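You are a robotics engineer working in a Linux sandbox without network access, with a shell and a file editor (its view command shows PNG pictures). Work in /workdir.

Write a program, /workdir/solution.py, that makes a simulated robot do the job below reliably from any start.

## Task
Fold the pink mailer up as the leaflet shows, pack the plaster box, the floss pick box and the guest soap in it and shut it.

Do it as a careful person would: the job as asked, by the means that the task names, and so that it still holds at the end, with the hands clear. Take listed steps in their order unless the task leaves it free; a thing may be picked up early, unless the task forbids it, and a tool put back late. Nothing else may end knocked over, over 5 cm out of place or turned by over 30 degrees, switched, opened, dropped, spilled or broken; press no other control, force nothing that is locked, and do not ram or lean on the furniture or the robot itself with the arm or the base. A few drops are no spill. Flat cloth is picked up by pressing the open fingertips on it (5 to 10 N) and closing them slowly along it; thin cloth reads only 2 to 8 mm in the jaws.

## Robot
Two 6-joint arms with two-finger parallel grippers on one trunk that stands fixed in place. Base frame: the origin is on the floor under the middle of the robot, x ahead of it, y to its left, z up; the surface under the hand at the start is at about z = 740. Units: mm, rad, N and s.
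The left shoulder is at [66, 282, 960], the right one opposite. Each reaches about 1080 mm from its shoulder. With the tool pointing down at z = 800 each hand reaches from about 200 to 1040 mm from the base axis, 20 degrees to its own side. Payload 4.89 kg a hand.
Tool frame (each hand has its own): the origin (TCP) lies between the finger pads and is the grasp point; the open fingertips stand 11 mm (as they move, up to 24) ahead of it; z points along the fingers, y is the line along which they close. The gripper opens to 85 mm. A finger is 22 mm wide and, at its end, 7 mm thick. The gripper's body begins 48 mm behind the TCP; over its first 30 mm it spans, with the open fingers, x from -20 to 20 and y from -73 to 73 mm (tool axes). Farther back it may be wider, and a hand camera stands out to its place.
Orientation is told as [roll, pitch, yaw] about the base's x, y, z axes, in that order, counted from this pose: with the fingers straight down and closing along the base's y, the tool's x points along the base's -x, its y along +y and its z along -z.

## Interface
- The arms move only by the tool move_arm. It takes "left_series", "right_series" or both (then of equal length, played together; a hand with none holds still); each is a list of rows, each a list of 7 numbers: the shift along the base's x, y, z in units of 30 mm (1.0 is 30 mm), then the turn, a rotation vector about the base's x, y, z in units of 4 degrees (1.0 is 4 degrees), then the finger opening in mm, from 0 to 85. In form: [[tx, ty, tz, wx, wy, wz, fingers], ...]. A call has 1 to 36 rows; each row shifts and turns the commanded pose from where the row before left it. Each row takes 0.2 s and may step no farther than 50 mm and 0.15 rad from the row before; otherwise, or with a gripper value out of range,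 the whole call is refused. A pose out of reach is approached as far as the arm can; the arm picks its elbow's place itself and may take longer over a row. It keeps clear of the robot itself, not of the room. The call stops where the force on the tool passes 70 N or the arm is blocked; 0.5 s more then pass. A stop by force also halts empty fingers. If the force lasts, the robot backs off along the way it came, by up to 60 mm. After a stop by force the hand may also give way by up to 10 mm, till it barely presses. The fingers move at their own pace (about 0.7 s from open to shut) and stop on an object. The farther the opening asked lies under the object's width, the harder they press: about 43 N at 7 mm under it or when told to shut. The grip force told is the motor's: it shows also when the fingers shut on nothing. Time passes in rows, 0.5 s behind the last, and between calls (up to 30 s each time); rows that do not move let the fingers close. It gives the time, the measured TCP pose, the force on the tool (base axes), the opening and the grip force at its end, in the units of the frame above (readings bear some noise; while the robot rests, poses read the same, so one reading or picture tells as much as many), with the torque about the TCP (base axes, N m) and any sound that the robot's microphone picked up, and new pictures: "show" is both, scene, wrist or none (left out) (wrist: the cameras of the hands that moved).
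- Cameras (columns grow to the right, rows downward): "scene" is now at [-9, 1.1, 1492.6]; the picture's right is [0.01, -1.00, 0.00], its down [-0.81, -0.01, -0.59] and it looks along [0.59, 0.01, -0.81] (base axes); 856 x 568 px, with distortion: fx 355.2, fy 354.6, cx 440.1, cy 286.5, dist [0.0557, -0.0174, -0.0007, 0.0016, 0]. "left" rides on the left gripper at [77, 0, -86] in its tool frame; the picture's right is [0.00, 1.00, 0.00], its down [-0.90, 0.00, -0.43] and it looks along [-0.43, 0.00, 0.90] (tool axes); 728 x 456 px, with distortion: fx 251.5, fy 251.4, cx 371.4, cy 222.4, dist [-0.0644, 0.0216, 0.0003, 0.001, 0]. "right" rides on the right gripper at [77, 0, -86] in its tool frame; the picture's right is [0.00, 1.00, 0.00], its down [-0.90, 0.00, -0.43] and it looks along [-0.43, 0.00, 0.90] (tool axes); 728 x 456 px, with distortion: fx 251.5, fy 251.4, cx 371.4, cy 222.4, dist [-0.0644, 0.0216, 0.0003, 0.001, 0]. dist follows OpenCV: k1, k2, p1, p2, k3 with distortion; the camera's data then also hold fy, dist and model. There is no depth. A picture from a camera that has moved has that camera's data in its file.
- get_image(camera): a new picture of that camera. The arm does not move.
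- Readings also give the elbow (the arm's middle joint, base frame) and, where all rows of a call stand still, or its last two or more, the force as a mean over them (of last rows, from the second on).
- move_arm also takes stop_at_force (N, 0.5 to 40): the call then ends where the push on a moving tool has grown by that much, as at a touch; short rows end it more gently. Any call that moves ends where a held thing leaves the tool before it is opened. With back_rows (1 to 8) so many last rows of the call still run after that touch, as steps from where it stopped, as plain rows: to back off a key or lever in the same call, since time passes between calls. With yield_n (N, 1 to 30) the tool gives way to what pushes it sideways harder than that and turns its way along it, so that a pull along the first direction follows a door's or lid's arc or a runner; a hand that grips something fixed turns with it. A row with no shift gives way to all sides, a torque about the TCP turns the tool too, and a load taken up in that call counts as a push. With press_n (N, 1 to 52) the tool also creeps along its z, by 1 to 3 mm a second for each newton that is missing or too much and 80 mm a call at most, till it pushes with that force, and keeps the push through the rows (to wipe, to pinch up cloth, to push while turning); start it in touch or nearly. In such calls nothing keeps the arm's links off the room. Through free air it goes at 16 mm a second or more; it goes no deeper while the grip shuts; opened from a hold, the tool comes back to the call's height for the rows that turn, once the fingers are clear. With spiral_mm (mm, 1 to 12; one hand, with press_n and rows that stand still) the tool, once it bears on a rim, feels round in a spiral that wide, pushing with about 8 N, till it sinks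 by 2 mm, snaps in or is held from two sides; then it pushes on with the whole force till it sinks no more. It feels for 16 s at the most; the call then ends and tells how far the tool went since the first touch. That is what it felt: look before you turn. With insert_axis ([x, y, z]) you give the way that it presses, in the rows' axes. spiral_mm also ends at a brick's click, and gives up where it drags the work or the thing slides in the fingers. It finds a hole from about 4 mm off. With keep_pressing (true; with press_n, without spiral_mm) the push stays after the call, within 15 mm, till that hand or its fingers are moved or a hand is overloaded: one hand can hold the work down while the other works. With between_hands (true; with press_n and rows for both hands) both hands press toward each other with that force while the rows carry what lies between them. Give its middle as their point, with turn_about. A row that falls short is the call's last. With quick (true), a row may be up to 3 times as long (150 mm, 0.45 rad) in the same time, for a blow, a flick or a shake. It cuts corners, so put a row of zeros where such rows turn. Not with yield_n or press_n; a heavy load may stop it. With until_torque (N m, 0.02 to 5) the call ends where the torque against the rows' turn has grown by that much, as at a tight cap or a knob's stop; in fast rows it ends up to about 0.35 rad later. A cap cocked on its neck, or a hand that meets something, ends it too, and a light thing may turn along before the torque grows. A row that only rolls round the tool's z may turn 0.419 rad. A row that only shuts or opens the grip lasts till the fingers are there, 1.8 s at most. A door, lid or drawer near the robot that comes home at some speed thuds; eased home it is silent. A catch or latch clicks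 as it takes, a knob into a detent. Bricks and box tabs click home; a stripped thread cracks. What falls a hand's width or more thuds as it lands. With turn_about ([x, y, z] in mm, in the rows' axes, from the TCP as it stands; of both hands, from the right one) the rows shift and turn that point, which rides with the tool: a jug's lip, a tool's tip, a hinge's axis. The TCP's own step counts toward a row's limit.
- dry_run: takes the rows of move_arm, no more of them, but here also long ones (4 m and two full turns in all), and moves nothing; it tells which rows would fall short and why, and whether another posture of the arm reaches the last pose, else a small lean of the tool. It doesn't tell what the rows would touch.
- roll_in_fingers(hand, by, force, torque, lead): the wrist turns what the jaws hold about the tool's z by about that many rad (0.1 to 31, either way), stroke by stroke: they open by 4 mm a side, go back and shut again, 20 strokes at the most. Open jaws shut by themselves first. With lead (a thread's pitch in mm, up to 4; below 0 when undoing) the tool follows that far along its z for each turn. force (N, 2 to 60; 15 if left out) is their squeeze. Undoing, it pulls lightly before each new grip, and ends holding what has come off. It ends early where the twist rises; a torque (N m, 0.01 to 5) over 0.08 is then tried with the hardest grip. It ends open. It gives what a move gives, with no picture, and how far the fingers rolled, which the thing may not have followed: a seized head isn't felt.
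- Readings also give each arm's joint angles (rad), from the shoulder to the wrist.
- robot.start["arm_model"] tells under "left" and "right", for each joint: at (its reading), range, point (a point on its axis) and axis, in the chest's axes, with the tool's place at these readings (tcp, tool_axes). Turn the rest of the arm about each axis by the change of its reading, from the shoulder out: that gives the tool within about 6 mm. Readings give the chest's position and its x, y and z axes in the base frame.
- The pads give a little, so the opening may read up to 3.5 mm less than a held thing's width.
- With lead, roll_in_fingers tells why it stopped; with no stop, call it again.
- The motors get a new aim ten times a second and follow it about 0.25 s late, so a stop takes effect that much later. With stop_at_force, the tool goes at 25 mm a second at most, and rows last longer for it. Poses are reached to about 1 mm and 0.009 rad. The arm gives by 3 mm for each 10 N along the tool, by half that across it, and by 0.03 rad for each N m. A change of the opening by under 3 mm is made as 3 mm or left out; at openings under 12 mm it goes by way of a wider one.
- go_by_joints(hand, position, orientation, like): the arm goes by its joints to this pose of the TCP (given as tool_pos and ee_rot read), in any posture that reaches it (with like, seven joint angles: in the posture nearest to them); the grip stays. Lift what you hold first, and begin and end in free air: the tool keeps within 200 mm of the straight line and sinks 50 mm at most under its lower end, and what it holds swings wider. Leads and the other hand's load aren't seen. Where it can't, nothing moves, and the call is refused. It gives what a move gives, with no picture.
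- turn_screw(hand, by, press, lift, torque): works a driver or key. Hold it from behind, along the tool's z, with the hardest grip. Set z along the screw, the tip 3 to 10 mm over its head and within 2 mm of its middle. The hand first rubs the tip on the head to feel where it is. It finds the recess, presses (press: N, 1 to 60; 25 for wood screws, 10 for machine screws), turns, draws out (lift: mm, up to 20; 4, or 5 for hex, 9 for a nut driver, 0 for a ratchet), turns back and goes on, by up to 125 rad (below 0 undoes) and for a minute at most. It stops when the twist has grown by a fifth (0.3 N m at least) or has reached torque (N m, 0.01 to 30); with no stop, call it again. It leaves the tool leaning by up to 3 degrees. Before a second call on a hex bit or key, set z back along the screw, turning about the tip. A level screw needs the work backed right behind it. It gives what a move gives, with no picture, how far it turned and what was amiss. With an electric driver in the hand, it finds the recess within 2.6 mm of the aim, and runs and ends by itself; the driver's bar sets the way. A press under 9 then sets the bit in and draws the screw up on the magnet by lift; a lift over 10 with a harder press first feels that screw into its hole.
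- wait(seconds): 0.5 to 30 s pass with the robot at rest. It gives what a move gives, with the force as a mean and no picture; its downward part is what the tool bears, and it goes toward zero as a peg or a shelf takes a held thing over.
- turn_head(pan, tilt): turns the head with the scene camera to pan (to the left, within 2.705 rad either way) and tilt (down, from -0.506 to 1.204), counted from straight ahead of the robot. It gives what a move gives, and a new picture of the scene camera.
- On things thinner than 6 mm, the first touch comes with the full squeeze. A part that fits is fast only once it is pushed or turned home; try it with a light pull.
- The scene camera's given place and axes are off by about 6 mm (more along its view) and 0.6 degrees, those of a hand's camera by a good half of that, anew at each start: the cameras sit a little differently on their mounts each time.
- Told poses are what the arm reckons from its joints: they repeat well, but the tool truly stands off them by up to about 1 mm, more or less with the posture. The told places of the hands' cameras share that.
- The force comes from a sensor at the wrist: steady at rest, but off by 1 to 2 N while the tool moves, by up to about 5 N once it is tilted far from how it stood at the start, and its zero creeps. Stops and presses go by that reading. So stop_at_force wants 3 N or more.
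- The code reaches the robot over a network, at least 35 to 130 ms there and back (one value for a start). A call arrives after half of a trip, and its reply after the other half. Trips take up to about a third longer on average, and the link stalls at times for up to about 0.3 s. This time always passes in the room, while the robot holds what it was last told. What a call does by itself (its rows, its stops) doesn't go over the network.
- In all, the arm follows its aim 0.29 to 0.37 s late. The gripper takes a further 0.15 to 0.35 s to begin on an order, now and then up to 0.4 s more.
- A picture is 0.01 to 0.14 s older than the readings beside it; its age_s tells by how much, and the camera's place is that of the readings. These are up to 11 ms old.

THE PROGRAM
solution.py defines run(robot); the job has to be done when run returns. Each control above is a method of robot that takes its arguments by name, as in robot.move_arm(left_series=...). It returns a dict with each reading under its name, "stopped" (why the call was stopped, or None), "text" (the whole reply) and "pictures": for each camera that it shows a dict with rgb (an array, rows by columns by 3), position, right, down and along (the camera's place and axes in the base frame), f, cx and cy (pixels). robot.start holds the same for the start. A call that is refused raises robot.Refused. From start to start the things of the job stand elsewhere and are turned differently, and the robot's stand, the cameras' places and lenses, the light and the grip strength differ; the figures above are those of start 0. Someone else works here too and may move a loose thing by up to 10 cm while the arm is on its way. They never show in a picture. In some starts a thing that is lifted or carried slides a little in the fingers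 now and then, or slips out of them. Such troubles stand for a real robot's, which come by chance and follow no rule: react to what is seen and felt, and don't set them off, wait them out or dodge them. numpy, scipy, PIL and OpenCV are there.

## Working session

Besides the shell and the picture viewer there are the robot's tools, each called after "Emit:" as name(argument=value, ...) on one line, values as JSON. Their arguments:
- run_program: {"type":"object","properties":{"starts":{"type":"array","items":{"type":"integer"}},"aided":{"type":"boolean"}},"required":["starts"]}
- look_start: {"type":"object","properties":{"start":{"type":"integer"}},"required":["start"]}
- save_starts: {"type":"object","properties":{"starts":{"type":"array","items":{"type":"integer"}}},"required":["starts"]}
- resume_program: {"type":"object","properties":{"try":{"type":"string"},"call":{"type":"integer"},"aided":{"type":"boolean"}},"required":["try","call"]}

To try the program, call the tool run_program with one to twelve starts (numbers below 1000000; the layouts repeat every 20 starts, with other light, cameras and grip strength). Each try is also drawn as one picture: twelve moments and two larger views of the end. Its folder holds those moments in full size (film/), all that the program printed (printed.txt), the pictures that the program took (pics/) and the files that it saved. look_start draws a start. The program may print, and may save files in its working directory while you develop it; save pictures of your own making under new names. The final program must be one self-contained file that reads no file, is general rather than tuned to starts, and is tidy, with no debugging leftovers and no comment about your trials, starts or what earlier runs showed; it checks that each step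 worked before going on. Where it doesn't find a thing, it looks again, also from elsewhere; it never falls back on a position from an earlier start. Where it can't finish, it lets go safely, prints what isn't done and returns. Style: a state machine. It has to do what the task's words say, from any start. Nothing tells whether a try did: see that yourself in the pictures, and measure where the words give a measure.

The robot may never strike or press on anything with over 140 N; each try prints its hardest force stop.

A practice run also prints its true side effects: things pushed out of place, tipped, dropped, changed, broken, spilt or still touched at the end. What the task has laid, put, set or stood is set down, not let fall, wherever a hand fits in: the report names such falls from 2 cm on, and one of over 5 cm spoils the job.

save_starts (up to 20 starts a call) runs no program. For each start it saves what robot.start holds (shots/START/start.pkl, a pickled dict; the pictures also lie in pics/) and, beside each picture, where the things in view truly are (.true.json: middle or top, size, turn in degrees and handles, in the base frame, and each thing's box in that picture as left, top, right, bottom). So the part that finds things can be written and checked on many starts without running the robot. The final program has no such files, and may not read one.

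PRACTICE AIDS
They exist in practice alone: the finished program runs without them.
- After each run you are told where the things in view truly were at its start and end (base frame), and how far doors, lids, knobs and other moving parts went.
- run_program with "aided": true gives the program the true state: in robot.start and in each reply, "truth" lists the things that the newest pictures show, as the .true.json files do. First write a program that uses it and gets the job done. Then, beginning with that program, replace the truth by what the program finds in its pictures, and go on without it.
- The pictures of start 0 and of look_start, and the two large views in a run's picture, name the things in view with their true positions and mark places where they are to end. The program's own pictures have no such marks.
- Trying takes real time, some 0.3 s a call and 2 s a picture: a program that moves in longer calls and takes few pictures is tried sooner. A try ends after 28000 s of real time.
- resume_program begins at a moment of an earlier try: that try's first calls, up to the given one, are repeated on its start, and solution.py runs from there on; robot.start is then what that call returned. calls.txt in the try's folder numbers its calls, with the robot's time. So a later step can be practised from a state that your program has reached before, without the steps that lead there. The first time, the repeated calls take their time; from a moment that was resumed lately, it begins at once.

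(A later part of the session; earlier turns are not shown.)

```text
truly, at the end (base frame, mm): pink mailer middle [531.0, 313.0, 741.0], turned -90.0 degrees; pink mailer inside top [535.0, 313.0, 743.0], turned -90.0 degrees; pink mailer right outer wall middle [532.0, 214.0, 780.0], turned to 89.1 degrees (shut 90.0, open 0.0); pink mailer right inner wall middle [532.0, 231.0, 783.0], turned to 82.1 degrees (shut 90.0, open 0.0); pink mailer right wall top middle [532.0, 217.0, 819.0], turned to 83.4 degrees (shut 90.0, open 0.0); pink mailer right front ear middle [497.0, 218.0, 780.0], turned to 89.5 degrees (shut 90.0, open 0.0); pink mailer left outer wall middle [530.0, 450.0, 742.0], turned to 0.0 degrees (shut 90.0, open 0.0); pink mailer front wall middle [468.0, 313.0, 780.0], turned to 88.2 degrees (shut 90.0, open 0.0); pink mailer left front ear middle [460.0, 435.0, 778.0], turned to -14.2 degrees (shut 90.0, open 0.0); pink mailer right back ear middle [631.0, 192.0, 742.0], turned to 0.1 degrees (shut 90.0, open 0.0); pink mailer left back ear middle [629.0, 437.0, 742.0], turned to 0.0 degrees (shut 90.0, open 0.0); pink mailer left wall top middle [529.0, 492.0, 742.0], turned to 0.0 degrees (shut 90.0, open 0.0); pink mailer back wall middle [631.0, 314.0, 742.0], turned to 0.0 degrees (shut 90.0, open 0.0); pink mailer left inner wall middle [529.0, 533.0, 742.0], turned to -0.0 degrees (shut 90.0, open 0.0); pink mailer right lid wing middle [730.0, 199.0, 742.0], turned to 0.0 degrees (shut 90.0, open 0.0); pink mailer left lid wing middle [728.0, 431.0, 742.0], turned to 0.0 degrees (shut 90.0, open 0.0)
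truly, parts that move: pink mailer back wall turns from 90 (shut) to 0 (open) degrees: -0 at the start, -0.2 to -0 on the way, 0 at the end; pink mailer lid turns from 90 (shut) to 0 (open) degrees: 0 at the start, 0 to 0.1 on the way, 0 at the end; pink mailer left back ear turns from 90 (shut) to 0 (open) degrees: 0 at the start, 0 to 0.1 on the way, 0 at the end; pink mailer left lid wing turns from 90 (shut) to 0 (open) degrees: 0 at the start, 0 to 0 on the way, 0 at the end; pink mailer right back ear turns from 90 (shut) to 0 (open) degrees: 0 at the start, 0 to 0.1 on the way, 0.1 at the end; pink mailer right lid wing turns from 90 (shut) to 0 (open) degrees: 0 at the start, 0 to 0 on the way, 0 at the end; pink mailer left outer wall turns from 90 (shut) to 0 (open) degrees: 0 at the start, 0 to 0 on the way, 0 at the end; pink mailer tuck flap turns from 90 (shut) to 0 (open) degrees: -0 at the start, -0 to -0 on the way, -0 at the end

start 120: the program ran to its end; ended at 54 s after 31 calls; force stops 0; side effects: mailer is still touched; picture: runs/014_start120/film.png
truly, at the start (base frame, mm): pink mailer middle [506.0, 311.0, 741.0], turned -90.0 degrees; plaster box middle [592.0, -132.0, 752.0], turned 140.0 degrees; pink mailer inside top [510.0, 311.0, 743.0], turned -90.0 degrees; floss pick box middle [542.0, -198.0, 752.0], turned 143.0 degrees; guest soap middle [492.0, -264.0, 753.0], turned 146.0 degrees; pink mailer back wall middle [606.0, 311.0, 741.0], turned to -0.0 degrees (shut 90.0, open 0.0); pink mailer right back ear middle [605.0, 188.0, 741.0], turned to 0.0 degrees (shut 90.0, open 0.0); pink mailer right outer wall middle [507.0, 174.0, 741.0], turned to -0.0 degrees (shut 90.0, open 0.0); pink mailer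 right wall top middle [507.0, 132.0, 741.0], turned to 0.0 degrees (shut 90.0, open 0.0); pink mailer right lid wing middle [705.0, 196.0, 741.0], turned to 0.0 degrees (shut 90.0, open 0.0); pink mailer lid middle [704.0, 312.0, 741.0], turned to 0.0 degrees (shut 90.0, open 0.0); pink mailer front wall middle [406.0, 310.0, 741.0], turned to 0.0 degrees (shut 90.0, open 0.0); pink mailer right front ear middle [408.0, 187.0, 741.0], turned to -0.0 degrees (shut 90.0, open 0.0); pink mailer right inner wall middle [507.0, 91.0, 741.0], turned to 0.0 degrees (shut 90.0, open 0.0); pink mailer left back ear middle [604.0, 434.0, 741.0], turned to 0.0 degrees (shut 90.0, open 0.0); pink mailer left outer wall middle [505.0, 448.0, 741.0], turned to 0.0 degrees (shut 90.0, open 0.0)
truly, at the end (base frame, mm): pink mailer middle [505.0, 333.0, 741.0], turned -83.0 degrees; plaster box middle [592.0, -132.0, 752.0], turned 140.0 degrees; pink mailer inside top [509.0, 334.0, 743.0], turned -83.0 degrees; floss pick box middle [542.0, -198.0, 752.0], turned 143.0 degrees; guest soap middle [492.0, -264.0, 753.0], turned 146.0 degrees; pink mailer right inner wall middle [533.0, 115.0, 742.0], turned to -0.0 degrees (shut 90.0, open 0.0); pink mailer back wall middle [576.0, 343.0, 779.0], turned to 74.9 degrees (shut 90.0, open 0.0); pink mailer right wall top middle [528.0, 156.0, 742.0], turned to 0.9 degrees (shut 90.0, open 0.0); pink mailer left outer wall middle [487.0, 469.0, 742.0], turned to 0.1 degrees (shut 90.0, open 0.0); pink mailer left back ear middle [560.0, 464.0, 777.0], turned to -1.2 degrees (shut 90.0, open 0.0); pink mailer right outer wall middle [523.0, 198.0, 742.0], turned to 0.0 degrees (shut 90.0, open 0.0); pink mailer front wall middle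 [406.0, 321.0, 742.0], turned to 0.1 degrees (shut 90.0, open 0.0); pink mailer right back ear middle [564.0, 235.0, 784.0], turned to 69.1 degrees (shut 90.0, open 0.0); pink mailer left front ear middle [391.0, 442.0, 742.0], turned to 0.4 degrees (shut 90.0, open 0.0); pink mailer left wall top middle [482.0, 511.0, 742.0], turned to -0.0 degrees (shut 90.0, open 0.0); pink mailer lid middle [600.0, 346.0, 874.0], turned to 0.9 degrees (shut 90.0, open 0.0)
truly, parts that move: pink mailer back wall turns from 90 (shut) to 0 (open) degrees: -0 at the start, -0 to 136.5 on the way, 74.9 at the end; pink mailer right back ear turns from 90 (shut) to 0 (open) degrees: 0 at the start, -2.9 to 135 on the way, 69.1 at the end; pink mailer right outer wall turns from 90 (shut) to 0 (open) degrees: -0 at the start, -0.1 to -0 on the way, 0 at the end; pink mailer right wall top turns from 90 (shut) to 0 (open) degrees: 0 at the start, 0 to 1.2 on the way, 0.9 at the end; pink mailer right lid wing turns from 90 (shut) to 0 (open) degrees: 0 at the start, 0 to 47.7 on the way, 47.7 at the end; pink mailer lid turns from 90 (shut) to 0 (open) degrees: 0 at the start, 0 to 16.1 on the way, 0.9 at the end; pink mailer front wall turns from 90 (shut) to 0 (open) degrees: 0 at the start, 0 to 0.1 on the way, 0.1 at the end; pink mailer right front ear turns from 90 (shut) to 0 (open) degrees: -0 at the start, -0 to -0 on the way, 0 at the end

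start 140: the program ran to its end; ended at 50 s after 30 calls; force stops 0; side effects: mailer is still touched; picture: runs/014_start140/film.png
truly, at the start (base frame, mm): pink mailer middle [506.0, 311.0, 741.0], turned -90.0 degrees; plaster box middle [592.0, -132.0, 752.0], turned 140.0 degrees; pink mailer inside top [510.0, 311.0, 743.0], turned -90.0 degrees; floss pick box middle [542.0, -198.0, 752.0], turned 143.0 degrees; guest soap middle [492.0, -264.0, 753.0], turned 146.0 degrees; order tray middle [542.0, -198.0, 746.0], turned 143.0 degrees; pink mailer right outer wall middle [507.0, 174.0, 741.0], turned to -0.0 degrees (shut 90.0, open 0.0); pink mailer right wall top middle [507.0, 132.0, 741.0], turned to 0.0 degrees (shut 90.0, open 0.0); pink mailer right back ear middle [605.0, 188.0, 741.0], turned to 0.0 degrees (shut 90.0, open 0.0); pink mailer right front ear middle [408.0, 187.0, 741.0], turned to -0.0 degrees (shut 90.0, open 0.0); pink mailer back wall middle [606.0, 311.0, 741.0], turned to -0.0 degrees (shut 90.0, open 0.0); pink mailer front wall middle [406.0, 310.0, 741.0], turned to 0.0 degrees (shut 90.0, open 0.0); pink mailer right inner wall middle [507.0, 91.0, 741.0], turned to 0.0 degrees (shut 90.0, open 0.0); grey tub middle [568.0, -475.0, 760.0], turned -90.0 degrees; pink mailer right lid wing middle [705.0, 196.0, 741.0], turned to 0.0 degrees (shut 90.0, open 0.0); pink mailer lid middle [704.0, 312.0, 741.0], turned to 0.0 degrees (shut 90.0, open 0.0)
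truly, at the end (base frame, mm): pink mailer middle [505.0, 314.0, 741.0], turned -89.0 degrees; plaster box middle [592.0, -132.0, 752.0], turned 140.0 degrees; pink mailer inside top [509.0, 314.0, 743.0], turned -89.0 degrees; floss pick box middle [542.0, -198.0, 752.0], turned 143.0 degrees; guest soap middle [492.0, -264.0, 753.0], turned 146.0 degrees; pink mailer right inner wall middle [510.0, 94.0, 742.0], turned to -0.0 degrees (shut 90.0, open 0.0); pink mailer left outer wall middle [502.0, 450.0, 742.0], turned to 0.0 degrees (shut 90.0, open 0.0); pink mailer right wall top middle [509.0, 135.0, 742.0], turned to 1.0 degrees (shut 90.0, open 0.0); pink mailer back wall middle [576.0, 315.0, 779.0], turned to 75.9 degrees (shut 90.0, open 0.0); pink mailer left back ear middle [573.0, 438.0, 777.0], turned to -1.2 degrees (shut 90.0, open 0.0); pink mailer right outer wall middle [508.0, 177.0, 741.0], turned to -0.0 degrees (shut 90.0, open 0.0); pink mailer right back ear middle [551.0, 218.0, 784.0], turned to 85.8 degrees (shut 90.0, open 0.0); pink mailer left front ear middle [403.0, 434.0, 742.0], turned to 0.0 degrees (shut 90.0, open 0.0); pink mailer front wall middle [405.0, 311.0, 742.0], turned to 0.0 degrees (shut 90.0, open 0.0); pink mailer left wall top middle [500.0, 492.0, 742.0], turned to -0.0 degrees (shut 90.0, open 0.0); pink mailer right lid wing middle [590.0, 202.0, 877.0], turned to 23.3 degrees (shut 90.0, open 0.0)
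truly, parts that move: pink mailer right outer wall turns from 90 (shut) to 0 (open) degrees: -0 at the start, -0.1 to 0.2 on the way, -0 at the end; pink mailer right wall top turns from 90 (shut) to 0 (open) degrees: 0 at the start, 0 to 1.2 on the way, 1 at the end; pink mailer right back ear turns from 90 (shut) to 0 (open) degrees: 0 at the start, -3 to 168.6 on the way, 85.8 at the end; pink mailer right front ear turns from 90 (shut) to 0 (open) degrees: -0 at the start, -0 to 0.5 on the way, 0.5 at the end; pink mailer back wall turns from 90 (shut) to 0 (open) degrees: -0 at the start, -0 to 136.6 on the way, 75.9 at the end; pink mailer front wall turns from 90 (shut) to 0 (open) degrees: 0 at the start, 0 to 0 on the way, 0 at the end; pink mailer right inner wall turns from 90 (shut) to 0 (open) degrees: 0 at the start, 0 to 0 on the way, -0 at the end; pink mailer right lid wing turns from 90 (shut) to 0 (open) degrees: 0 at the start, 0 to 31.6 on the way, 23.3 at the end

start 160: the program ran to its end; ended at 66 s after 37 calls; force stops 1, the hardest at 70 N; side effects: mailer is still touched; picture: runs/014_start160/film.png
truly, at the start (base frame, mm): pink mailer middle [506.0, 311.0, 741.0], turned -90.0 degrees; plaster box middle [592.0, -132.0, 752.0], turned 140.0 degrees; pink mailer inside top [510.0, 311.0, 743.0], turned -90.0 degrees; floss pick box middle [542.0, -198.0, 752.0], turned 143.0 degrees; guest soap middle [492.0, -264.0, 753.0], turned 146.0 degrees; pink mailer lid middle [704.0, 312.0, 741.0], turned to 0.0 degrees (shut 90.0, open 0.0); pink mailer back wall middle [606.0, 311.0, 741.0], turned to -0.0 degrees (shut 90.0, open 0.0); order tray middle [542.0, -198.0, 746.0], turned 143.0 degrees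; pink mailer left lid wing middle [703.0, 428.0, 741.0], turned to 0.0 degrees (shut 90.0, open 0.0); pink mailer right lid wing middle [705.0, 196.0, 741.0], turned to 0.0 degrees (shut 90.0, open 0.0); pink mailer tuck flap middle [799.0, 312.0, 741.0], turned to -0.0 degrees (shut 90.0, open 0.0); pink mailer left back ear middle [604.0, 434.0, 741.0], turned to 0.0 degrees (shut 90.0, open 0.0); pink mailer right back ear middle [605.0, 188.0, 741.0], turned to 0.0 degrees (shut 90.0, open 0.0); pink mailer left outer wall middle [505.0, 448.0, 741.0], turned to 0.0 degrees (shut 90.0, open 0.0); pink mailer right outer wall middle [507.0, 174.0, 741.0], turned to -0.0 degrees (shut 90.0, open 0.0); grey tub middle [568.0, -475.0, 760.0], turned -90.0 degrees
truly, at the end (base frame, mm): pink mailer middle [498.0, 340.0, 741.0], turned -85.0 degrees; plaster box middle [592.0, -132.0, 752.0], turned 140.0 degrees; pink mailer inside top [502.0, 341.0, 743.0], turned -85.0 degrees; floss pick box middle [542.0, -198.0, 752.0], turned 143.0 degrees; guest soap middle [492.0, -264.0, 753.0], turned 146.0 degrees; pink mailer back wall middle [567.0, 346.0, 779.0], turned to 78.0 degrees (shut 90.0, open 0.0); pink mailer right inner wall middle [516.0, 121.0, 742.0], turned to -0.0 degrees (shut 90.0, open 0.0); pink mailer right wall top middle [512.0, 162.0, 742.0], turned to 0.9 degrees (shut 90.0, open 0.0); pink mailer left outer wall middle [487.0, 477.0, 742.0], turned to 0.0 degrees (shut 90.0, open 0.0); pink mailer left back ear middle [557.0, 468.0, 778.0], turned to -0.8 degrees (shut 90.0, open 0.0); pink mailer front wall middle [398.0, 332.0, 742.0], turned to 0.0 degrees (shut 90.0, open 0.0); pink mailer right outer wall middle [509.0, 204.0, 741.0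], turned to -0.0 degrees (shut 90.0, open 0.0); pink mailer right back ear middle [555.0, 232.0, 782.0], turned to 49.2 degrees (shut 90.0, open 0.0); pink mailer left front ear middle [389.0, 455.0, 742.0], turned to 0.6 degrees (shut 90.0, open 0.0); pink mailer lid middle [587.0, 348.0, 875.0], turned to -0.1 degrees (shut 90.0, open 0.0); pink mailer left wall top middle [483.0, 519.0, 742.0], turned to -0.0 degrees (shut 90.0, open 0.0)
truly, parts that move: pink mailer lid turns from 90 (shut) to 0 (open) degrees: 0 at the start, -0.1 to 13.4 on the way, -0.1 at the end; pink mailer back wall turns from 90 (shut) to 0 (open) degrees: -0 at the start, -0 to 138.6 on the way, 78 at the end; pink mailer left lid wing turns from 90 (shut) to 0 (open) degrees: 0 at the start, 0 to 0 on the way, 0 at the end; pink mailer right lid wing turns from 90 (shut) to 0 (open) degrees: 0 at the start, 0 to 13.4 on the way, 13.4 at the end; pink mailer tuck flap turns from 90 (shut) to 0 (open) degrees: -0 at the start, -0 to 59.2 on the way, 27.9 at the end; pink mailer left back ear turns from 90 (shut) to 0 (open) degrees: 0 at the start, -6 to 0 on the way, -0.8 at the end; pink mailer right back ear turns from 90 (shut) to 0 (open) degrees: 0 at the start, -6 to 72.5 on the way, 49.2 at the end; pink mailer left outer wall turns from 90 (shut) to 0 (open) degrees: 0 at the start, 0 to 0 on the way, 0 at the end

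start 180: the program ran to its end; ended at 62 s after 36 calls; force stops 0; side effects: mailer is still touched; picture: runs/014_start180/film.png
truly, at the start (base frame, mm): pink mailer middle [506.0, 311.0, 741.0], turned -90.0 degrees; plaster box middle [592.0, -132.0, 752.0], turned 140.0 degrees; pink mailer inside top [510.0, 311.0, 743.0], turned -90.0 degrees; floss pick box middle [542.0, -198.0, 752.0], turned 143.0 degrees; guest soap middle [492.0, -264.0, 753.0], turned 146.0 degrees; order tray middle [542.0, -198.0, 746.0], turned 143.0 degrees; pink mailer back wall middle [606.0, 311.0, 741.0], turned to -0.0 degrees (shut 90.0, open 0.0); pink mailer lid middle [704.0, 312.0, 741.0], turned to 0.0 degrees (shut 90.0, open 0.0); pink mailer left back ear middle [604.0, 434.0, 741.0], turned to 0.0 degrees (shut 90.0, open 0.0); pink mailer left lid wing middle [703.0, 428.0, 741.0], turned to 0.0 degrees (shut 90.0, open 0.0); pink mailer tuck flap middle [799.0, 312.0, 741.0], turned to -0.0 degrees (shut 90.0, open 0.0); pink mailer left outer wall middle [505.0, 448.0, 741.0], turned to 0.0 degrees (shut 90.0, open 0.0); pink mailer right back ear middle [605.0, 188.0, 741.0], turned to 0.0 degrees (shut 90.0, open 0.0); pink mailer right lid wing middle [705.0, 196.0, 741.0], turned to 0.0 degrees (shut 90.0, open 0.0); pink mailer left wall top middle [505.0, 490.0, 741.0], turned to 0.0 degrees (shut 90.0, open 0.0); pink mailer right outer wall middle [507.0, 174.0, 741.0], turned to -0.0 degrees (shut 90.0, open 0.0)
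truly, at the end (base frame, mm): pink mailer middle [505.0, 336.0, 741.0], turned -83.0 degrees; plaster box middle [592.0, -132.0, 752.0], turned 140.0 degrees; pink mailer inside top [509.0, 337.0, 743.0], turned -83.0 degrees; floss pick box middle [542.0, -198.0, 752.0], turned 143.0 degrees; guest soap middle [492.0, -264.0, 753.0], turned 146.0 degrees; pink mailer right inner wall middle [532.0, 118.0, 742.0], turned to -0.0 degrees (shut 90.0, open 0.0); pink mailer back wall middle [575.0, 345.0, 779.0], turned to 76.6 degrees (shut 90.0, open 0.0); pink mailer right wall top middle [527.0, 159.0, 742.0], turned to 0.9 degrees (shut 90.0, open 0.0); pink mailer left outer wall middle [488.0, 472.0, 742.0], turned to 0.0 degrees (shut 90.0, open 0.0); pink mailer left back ear middle [559.0, 467.0, 778.0], turned to -0.9 degrees (shut 90.0, open 0.0); pink mailer right outer wall middle [522.0, 200.0, 742.0], turned to 0.0 degrees (shut 90.0, open 0.0); pink mailer front wall middle [406.0, 324.0, 742.0], turned to 0.1 degrees (shut 90.0, open 0.0); pink mailer right back ear middle [566.0, 232.0, 783.0], turned to 54.0 degrees (shut 90.0, open 0.0); pink mailer left front ear middle [391.0, 446.0, 742.0], turned to 0.8 degrees (shut 90.0, open 0.0); pink mailer left wall top middle [482.0, 514.0, 742.0], turned to -0.0 degrees (shut 90.0, open 0.0); pink mailer lid middle [598.0, 348.0, 875.0], turned to -0.8 degrees (shut 90.0, open 0.0)
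truly, parts that move: pink mailer back wall turns from 90 (shut) to 0 (open) degrees: -0 at the start, -0 to 137.8 on the way, 76.6 at the end; pink mailer lid turns from 90 (shut) to 0 (open) degrees: 0 at the start, -0.8 to 14.1 on the way, -0.8 at the end; pink mailer left back ear turns from 90 (shut) to 0 (open) degrees: 0 at the start, -4.8 to 0 on the way, -0.9 at the end; pink mailer left lid wing turns from 90 (shut) to 0 (open) degrees: 0 at the start, 0 to 0 on the way, 0 at the end; pink mailer tuck flap turns from 90 (shut) to 0 (open) degrees: -0 at the start, -0 to 59.2 on the way, 27.6 at the end; pink mailer left outer wall turns from 90 (shut) to 0 (open) degrees: 0 at the start, 0 to 0 on the way, 0 at the end; pink mailer right back ear turns from 90 (shut) to 0 (open) degrees: 0 at the start, -4.8 to 103.9 on the way, 54 at the end; pink mailer right lid wing turns from 90 (shut) to 0 (open) degrees: 0 at the start, 0 to 29.6 on the way, 29.6 at the end

start 200: the program ran to its end; ended at 67 s after 37 calls; force stops 0; side effects: mailer is still touched; picture: runs/014_start200/film.png
truly, at the start (base frame, mm): pink mailer middle [506.0, 311.0, 741.0], turned -90.0 degrees; plaster box middle [592.0, -132.0, 752.0], turned 140.0 degrees; pink mailer inside top [510.0, 311.0, 743.0], turned -90.0 degrees; floss pick box middle [542.0, -198.0, 752.0], turned 143.0 degrees; guest soap middle [492.0, -264.0, 753.0], turned 146.0 degrees; pink mailer left back ear middle [604.0, 434.0, 741.0], turned to 0.0 degrees (shut 90.0, open 0.0); pink mailer back wall middle [606.0, 311.0, 741.0], turned to -0.0 degrees (shut 90.0, open 0.0); pink mailer left outer wall middle [505.0, 448.0, 741.0], turned to 0.0 degrees (shut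 90.0, open 0.0); order tray middle [542.0, -198.0, 746.0], turned 143.0 degrees; pink mailer left lid wing middle [703.0, 428.0, 741.0], turned to 0.0 degrees (shut 90.0, open 0.0); pink mailer left wall top middle [505.0, 490.0, 741.0], turned to 0.0 degrees (shut 90.0, open 0.0); pink mailer lid middle [704.0, 312.0, 741.0], turned to 0.0 degrees (shut 90.0, open 0.0); pink mailer left inner wall middle [505.0, 531.0, 741.0], turned to 0.0 degrees (shut 90.0, open 0.0); pink mailer left front ear middle [407.0, 433.0, 741.0], turned to -0.0 degrees (shut 90.0, open 0.0); pink mailer front wall middle [406.0, 310.0, 741.0], turned to 0.0 degrees (shut 90.0, open 0.0); pink mailer right back ear middle [605.0, 188.0, 741.0], turned to 0.0 degrees (shut 90.0, open 0.0)
truly, at the end (base frame, mm): pink mailer middle [503.0, 337.0, 741.0], turned -83.0 degrees; plaster box middle [592.0, -132.0, 752.0], turned 140.0 degrees; pink mailer inside top [507.0, 337.0, 743.0], turned -83.0 degrees; floss pick box middle [542.0, -198.0, 752.0], turned 143.0 degrees; guest soap middle [492.0, -264.0, 753.0], turned 146.0 degrees; pink mailer right inner wall middle [531.0, 118.0, 742.0], turned to -0.0 degrees (shut 90.0, open 0.0); pink mailer back wall middle [571.0, 345.0, 780.0], turned to 79.9 degrees (shut 90.0, open 0.0); pink mailer right wall top middle [526.0, 159.0, 742.0], turned to 0.9 degrees (shut 90.0, open 0.0); pink mailer left outer wall middle [486.0, 473.0, 742.0], turned to 0.0 degrees (shut 90.0, open 0.0); pink mailer left back ear middle [556.0, 467.0, 778.0], turned to -0.8 degrees (shut 90.0, open 0.0); pink mailer right outer wall middle [521.0, 201.0, 742.0], turned to 0.0 degrees (shut 90.0, open 0.0); pink mailer front wall middle [404.0, 324.0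, 742.0], turned to 0.1 degrees (shut 90.0, open 0.0); pink mailer right back ear middle [563.0, 232.0, 782.0], turned to 53.7 degrees (shut 90.0, open 0.0); pink mailer left front ear middle [390.0, 446.0, 742.0], turned to 0.4 degrees (shut 90.0, open 0.0); pink mailer left wall top middle [481.0, 514.0, 742.0], turned to -0.0 degrees (shut 90.0, open 0.0); pink mailer lid middle [589.0, 347.0, 876.0], turned to -0.7 degrees (shut 90.0, open 0.0)
truly, parts that move: pink mailer left back ear turns from 90 (shut) to 0 (open) degrees: 0 at the start, -10.4 to 0 on the way, -0.8 at the end; pink mailer back wall turns from 90 (shut) to 0 (open) degrees: -0 at the start, -0 to 141 on the way, 79.9 at the end; pink mailer left outer wall turns from 90 (shut) to 0 (open) degrees: 0 at the start, 0 to 0 on the way, 0 at the end; pink mailer left lid wing turns from 90 (shut) to 0 (open) degrees: 0 at the start, 0 to 0 on the way, 0 at the end; pink mailer left wall top turns from 90 (shut) to 0 (open) degrees: 0 at the start, 0 to 0 on the way, -0 at the end; pink mailer lid turns from 90 (shut) to 0 (open) degrees: 0 at the start, -0.7 to 14.1 on the way, -0.7 at the end; pink mailer left inner wall turns from 90 (shut) to 0 (open) degrees: 0 at the start, 0 to 0 on the way, 0 at the end; pink mailer left front ear turns from 90 (shut) to 0 (open) degrees: -0 at the start, -0 to 0.4 on the way, 0.4 at the end

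start 220: the program ran to its end; ended at 81 s after 42 calls; force stops 0; side effects: mailer is still touched; picture: runs/014_start220/film.png
truly, at the start (base frame, mm): pink mailer middle [506.0, 311.0, 741.0], turned -90.0 degrees; plaster box middle [592.0, -132.0, 752.0], turned 140.0 degrees; pink mailer inside top [510.0, 311.0, 743.0], turned -90.0 degrees; floss pick box middle [542.0, -198.0, 752.0], turned 143.0 degrees; guest soap middle [492.0, -264.0, 753.0], turned 146.0 degrees; pink mailer left back ear middle [604.0, 434.0, 741.0], turned to 0.0 degrees (shut 90.0, open 0.0); pink mailer back wall middle [606.0, 311.0, 741.0], turned to -0.0 degrees (shut 90.0, open 0.0); pink mailer left lid wing middle [703.0, 428.0, 741.0], turned to 0.0 degrees (shut 90.0, open 0.0); pink mailer left outer wall middle [505.0, 448.0, 741.0], turned to 0.0 degrees (shut 90.0, open 0.0); pink mailer lid middle [704.0, 312.0, 741.0], turned to 0.0 degrees (shut 90.0, open 0.0); pink mailer left wall top middle [505.0, 490.0, 741.0], turned to 0.0 degrees (shut 90.0, open 0.0); order tray middle [542.0, -198.0, 746.0], turned 143.0 degrees; pink mailer left inner wall middle [505.0, 531.0, 741.0], turned to 0.0 degrees (shut 90.0, open 0.0); pink mailer tuck flap middle [799.0, 312.0, 741.0], turned to -0.0 degrees (shut 90.0, open 0.0); pink mailer left front ear middle [407.0, 433.0, 741.0], turned to -0.0 degrees (shut 90.0, open 0.0); pink mailer right back ear middle [605.0, 188.0, 741.0], turned to 0.0 degrees (shut 90.0, open 0.0)
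truly, at the end (base frame, mm): pink mailer middle [479.0, 317.0, 741.0], turned -90.0 degrees; plaster box middle [592.0, -132.0, 752.0], turned 140.0 degrees; pink mailer inside top [483.0, 317.0, 743.0], turned -90.0 degrees; guest soap middle [492.0, -264.0, 753.0], turned 146.0 degrees; pink mailer left outer wall middle [478.0, 454.0, 742.0], turned to 0.3 degrees (shut 90.0, open 0.0); pink mailer right inner wall middle [480.0, 97.0, 742.0], turned to -0.0 degrees (shut 90.0, open 0.0); pink mailer right wall top middle [479.0, 138.0, 742.0], turned to 1.0 degrees (shut 90.0, open 0.0); pink mailer back wall middle [548.0, 317.0, 779.0], turned to 78.0 degrees (shut 90.0, open 0.0); pink mailer left back ear middle [548.0, 440.0, 778.0], turned to -1.1 degrees (shut 90.0, open 0.0); pink mailer right outer wall middle [479.0, 180.0, 741.0], turned to -0.0 degrees (shut 90.0, open 0.0); pink mailer right back ear middle [521.0, 221.0, 784.0], turned to 86.9 degrees (shut 90.0, open 0.0); pink mailer left front ear middle [379.0, 439.0, 742.0], turned to 0.7 degrees (shut 90.0, open 0.0); pink mailer front wall middle [379.0, 316.0, 742.0], turned to 0.1 degrees (shut 90.0, open 0.0); pink mailer right lid wing middle [557.0, 203.0, 878.0], turned to 21.7 degrees (shut 90.0, open 0.0); pink mailer left wall top middle [478.0, 496.0, 742.0], turned to 0.0 degrees (shut 90.0, open 0.0); pink mailer left lid wing middle [567.0, 433.0, 875.0], turned to 0.0 degrees (shut 90.0, open 0.0)
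truly, parts that move: pink mailer left back ear turns from 90 (shut) to 0 (open) degrees: 0 at the start, -1.1 to 0 on the way, -1.1 at the end; pink mailer back wall turns from 90 (shut) to 0 (open) degrees: -0 at the start, -0.1 to 138 on the way, 78 at the end; pink mailer left lid wing turns from 90 (shut) to 0 (open) degrees: 0 at the start, 0 to 0 on the way, 0 at the end; pink mailer left outer wall turns from 90 (shut) to 0 (open) degrees: 0 at the start, 0 to 0.3 on the way, 0.3 at the end; pink mailer lid turns from 90 (shut) to 0 (open) degrees: 0 at the start, -0.1 to 20.7 on the way, 0.7 at the end; pink mailer left wall top turns from 90 (shut) to 0 (open) degrees: 0 at the start, 0 to 0 on the way, 0 at the end; pink mailer left inner wall turns from 90 (shut) to 0 (open) degrees: 0 at the start, 0 to 0 on the way, 0 at the end; pink mailer tuck flap turns from 90 (shut) to 0 (open) degrees: -0 at the start, -0 to 61 on the way, 29.1 at the end
```

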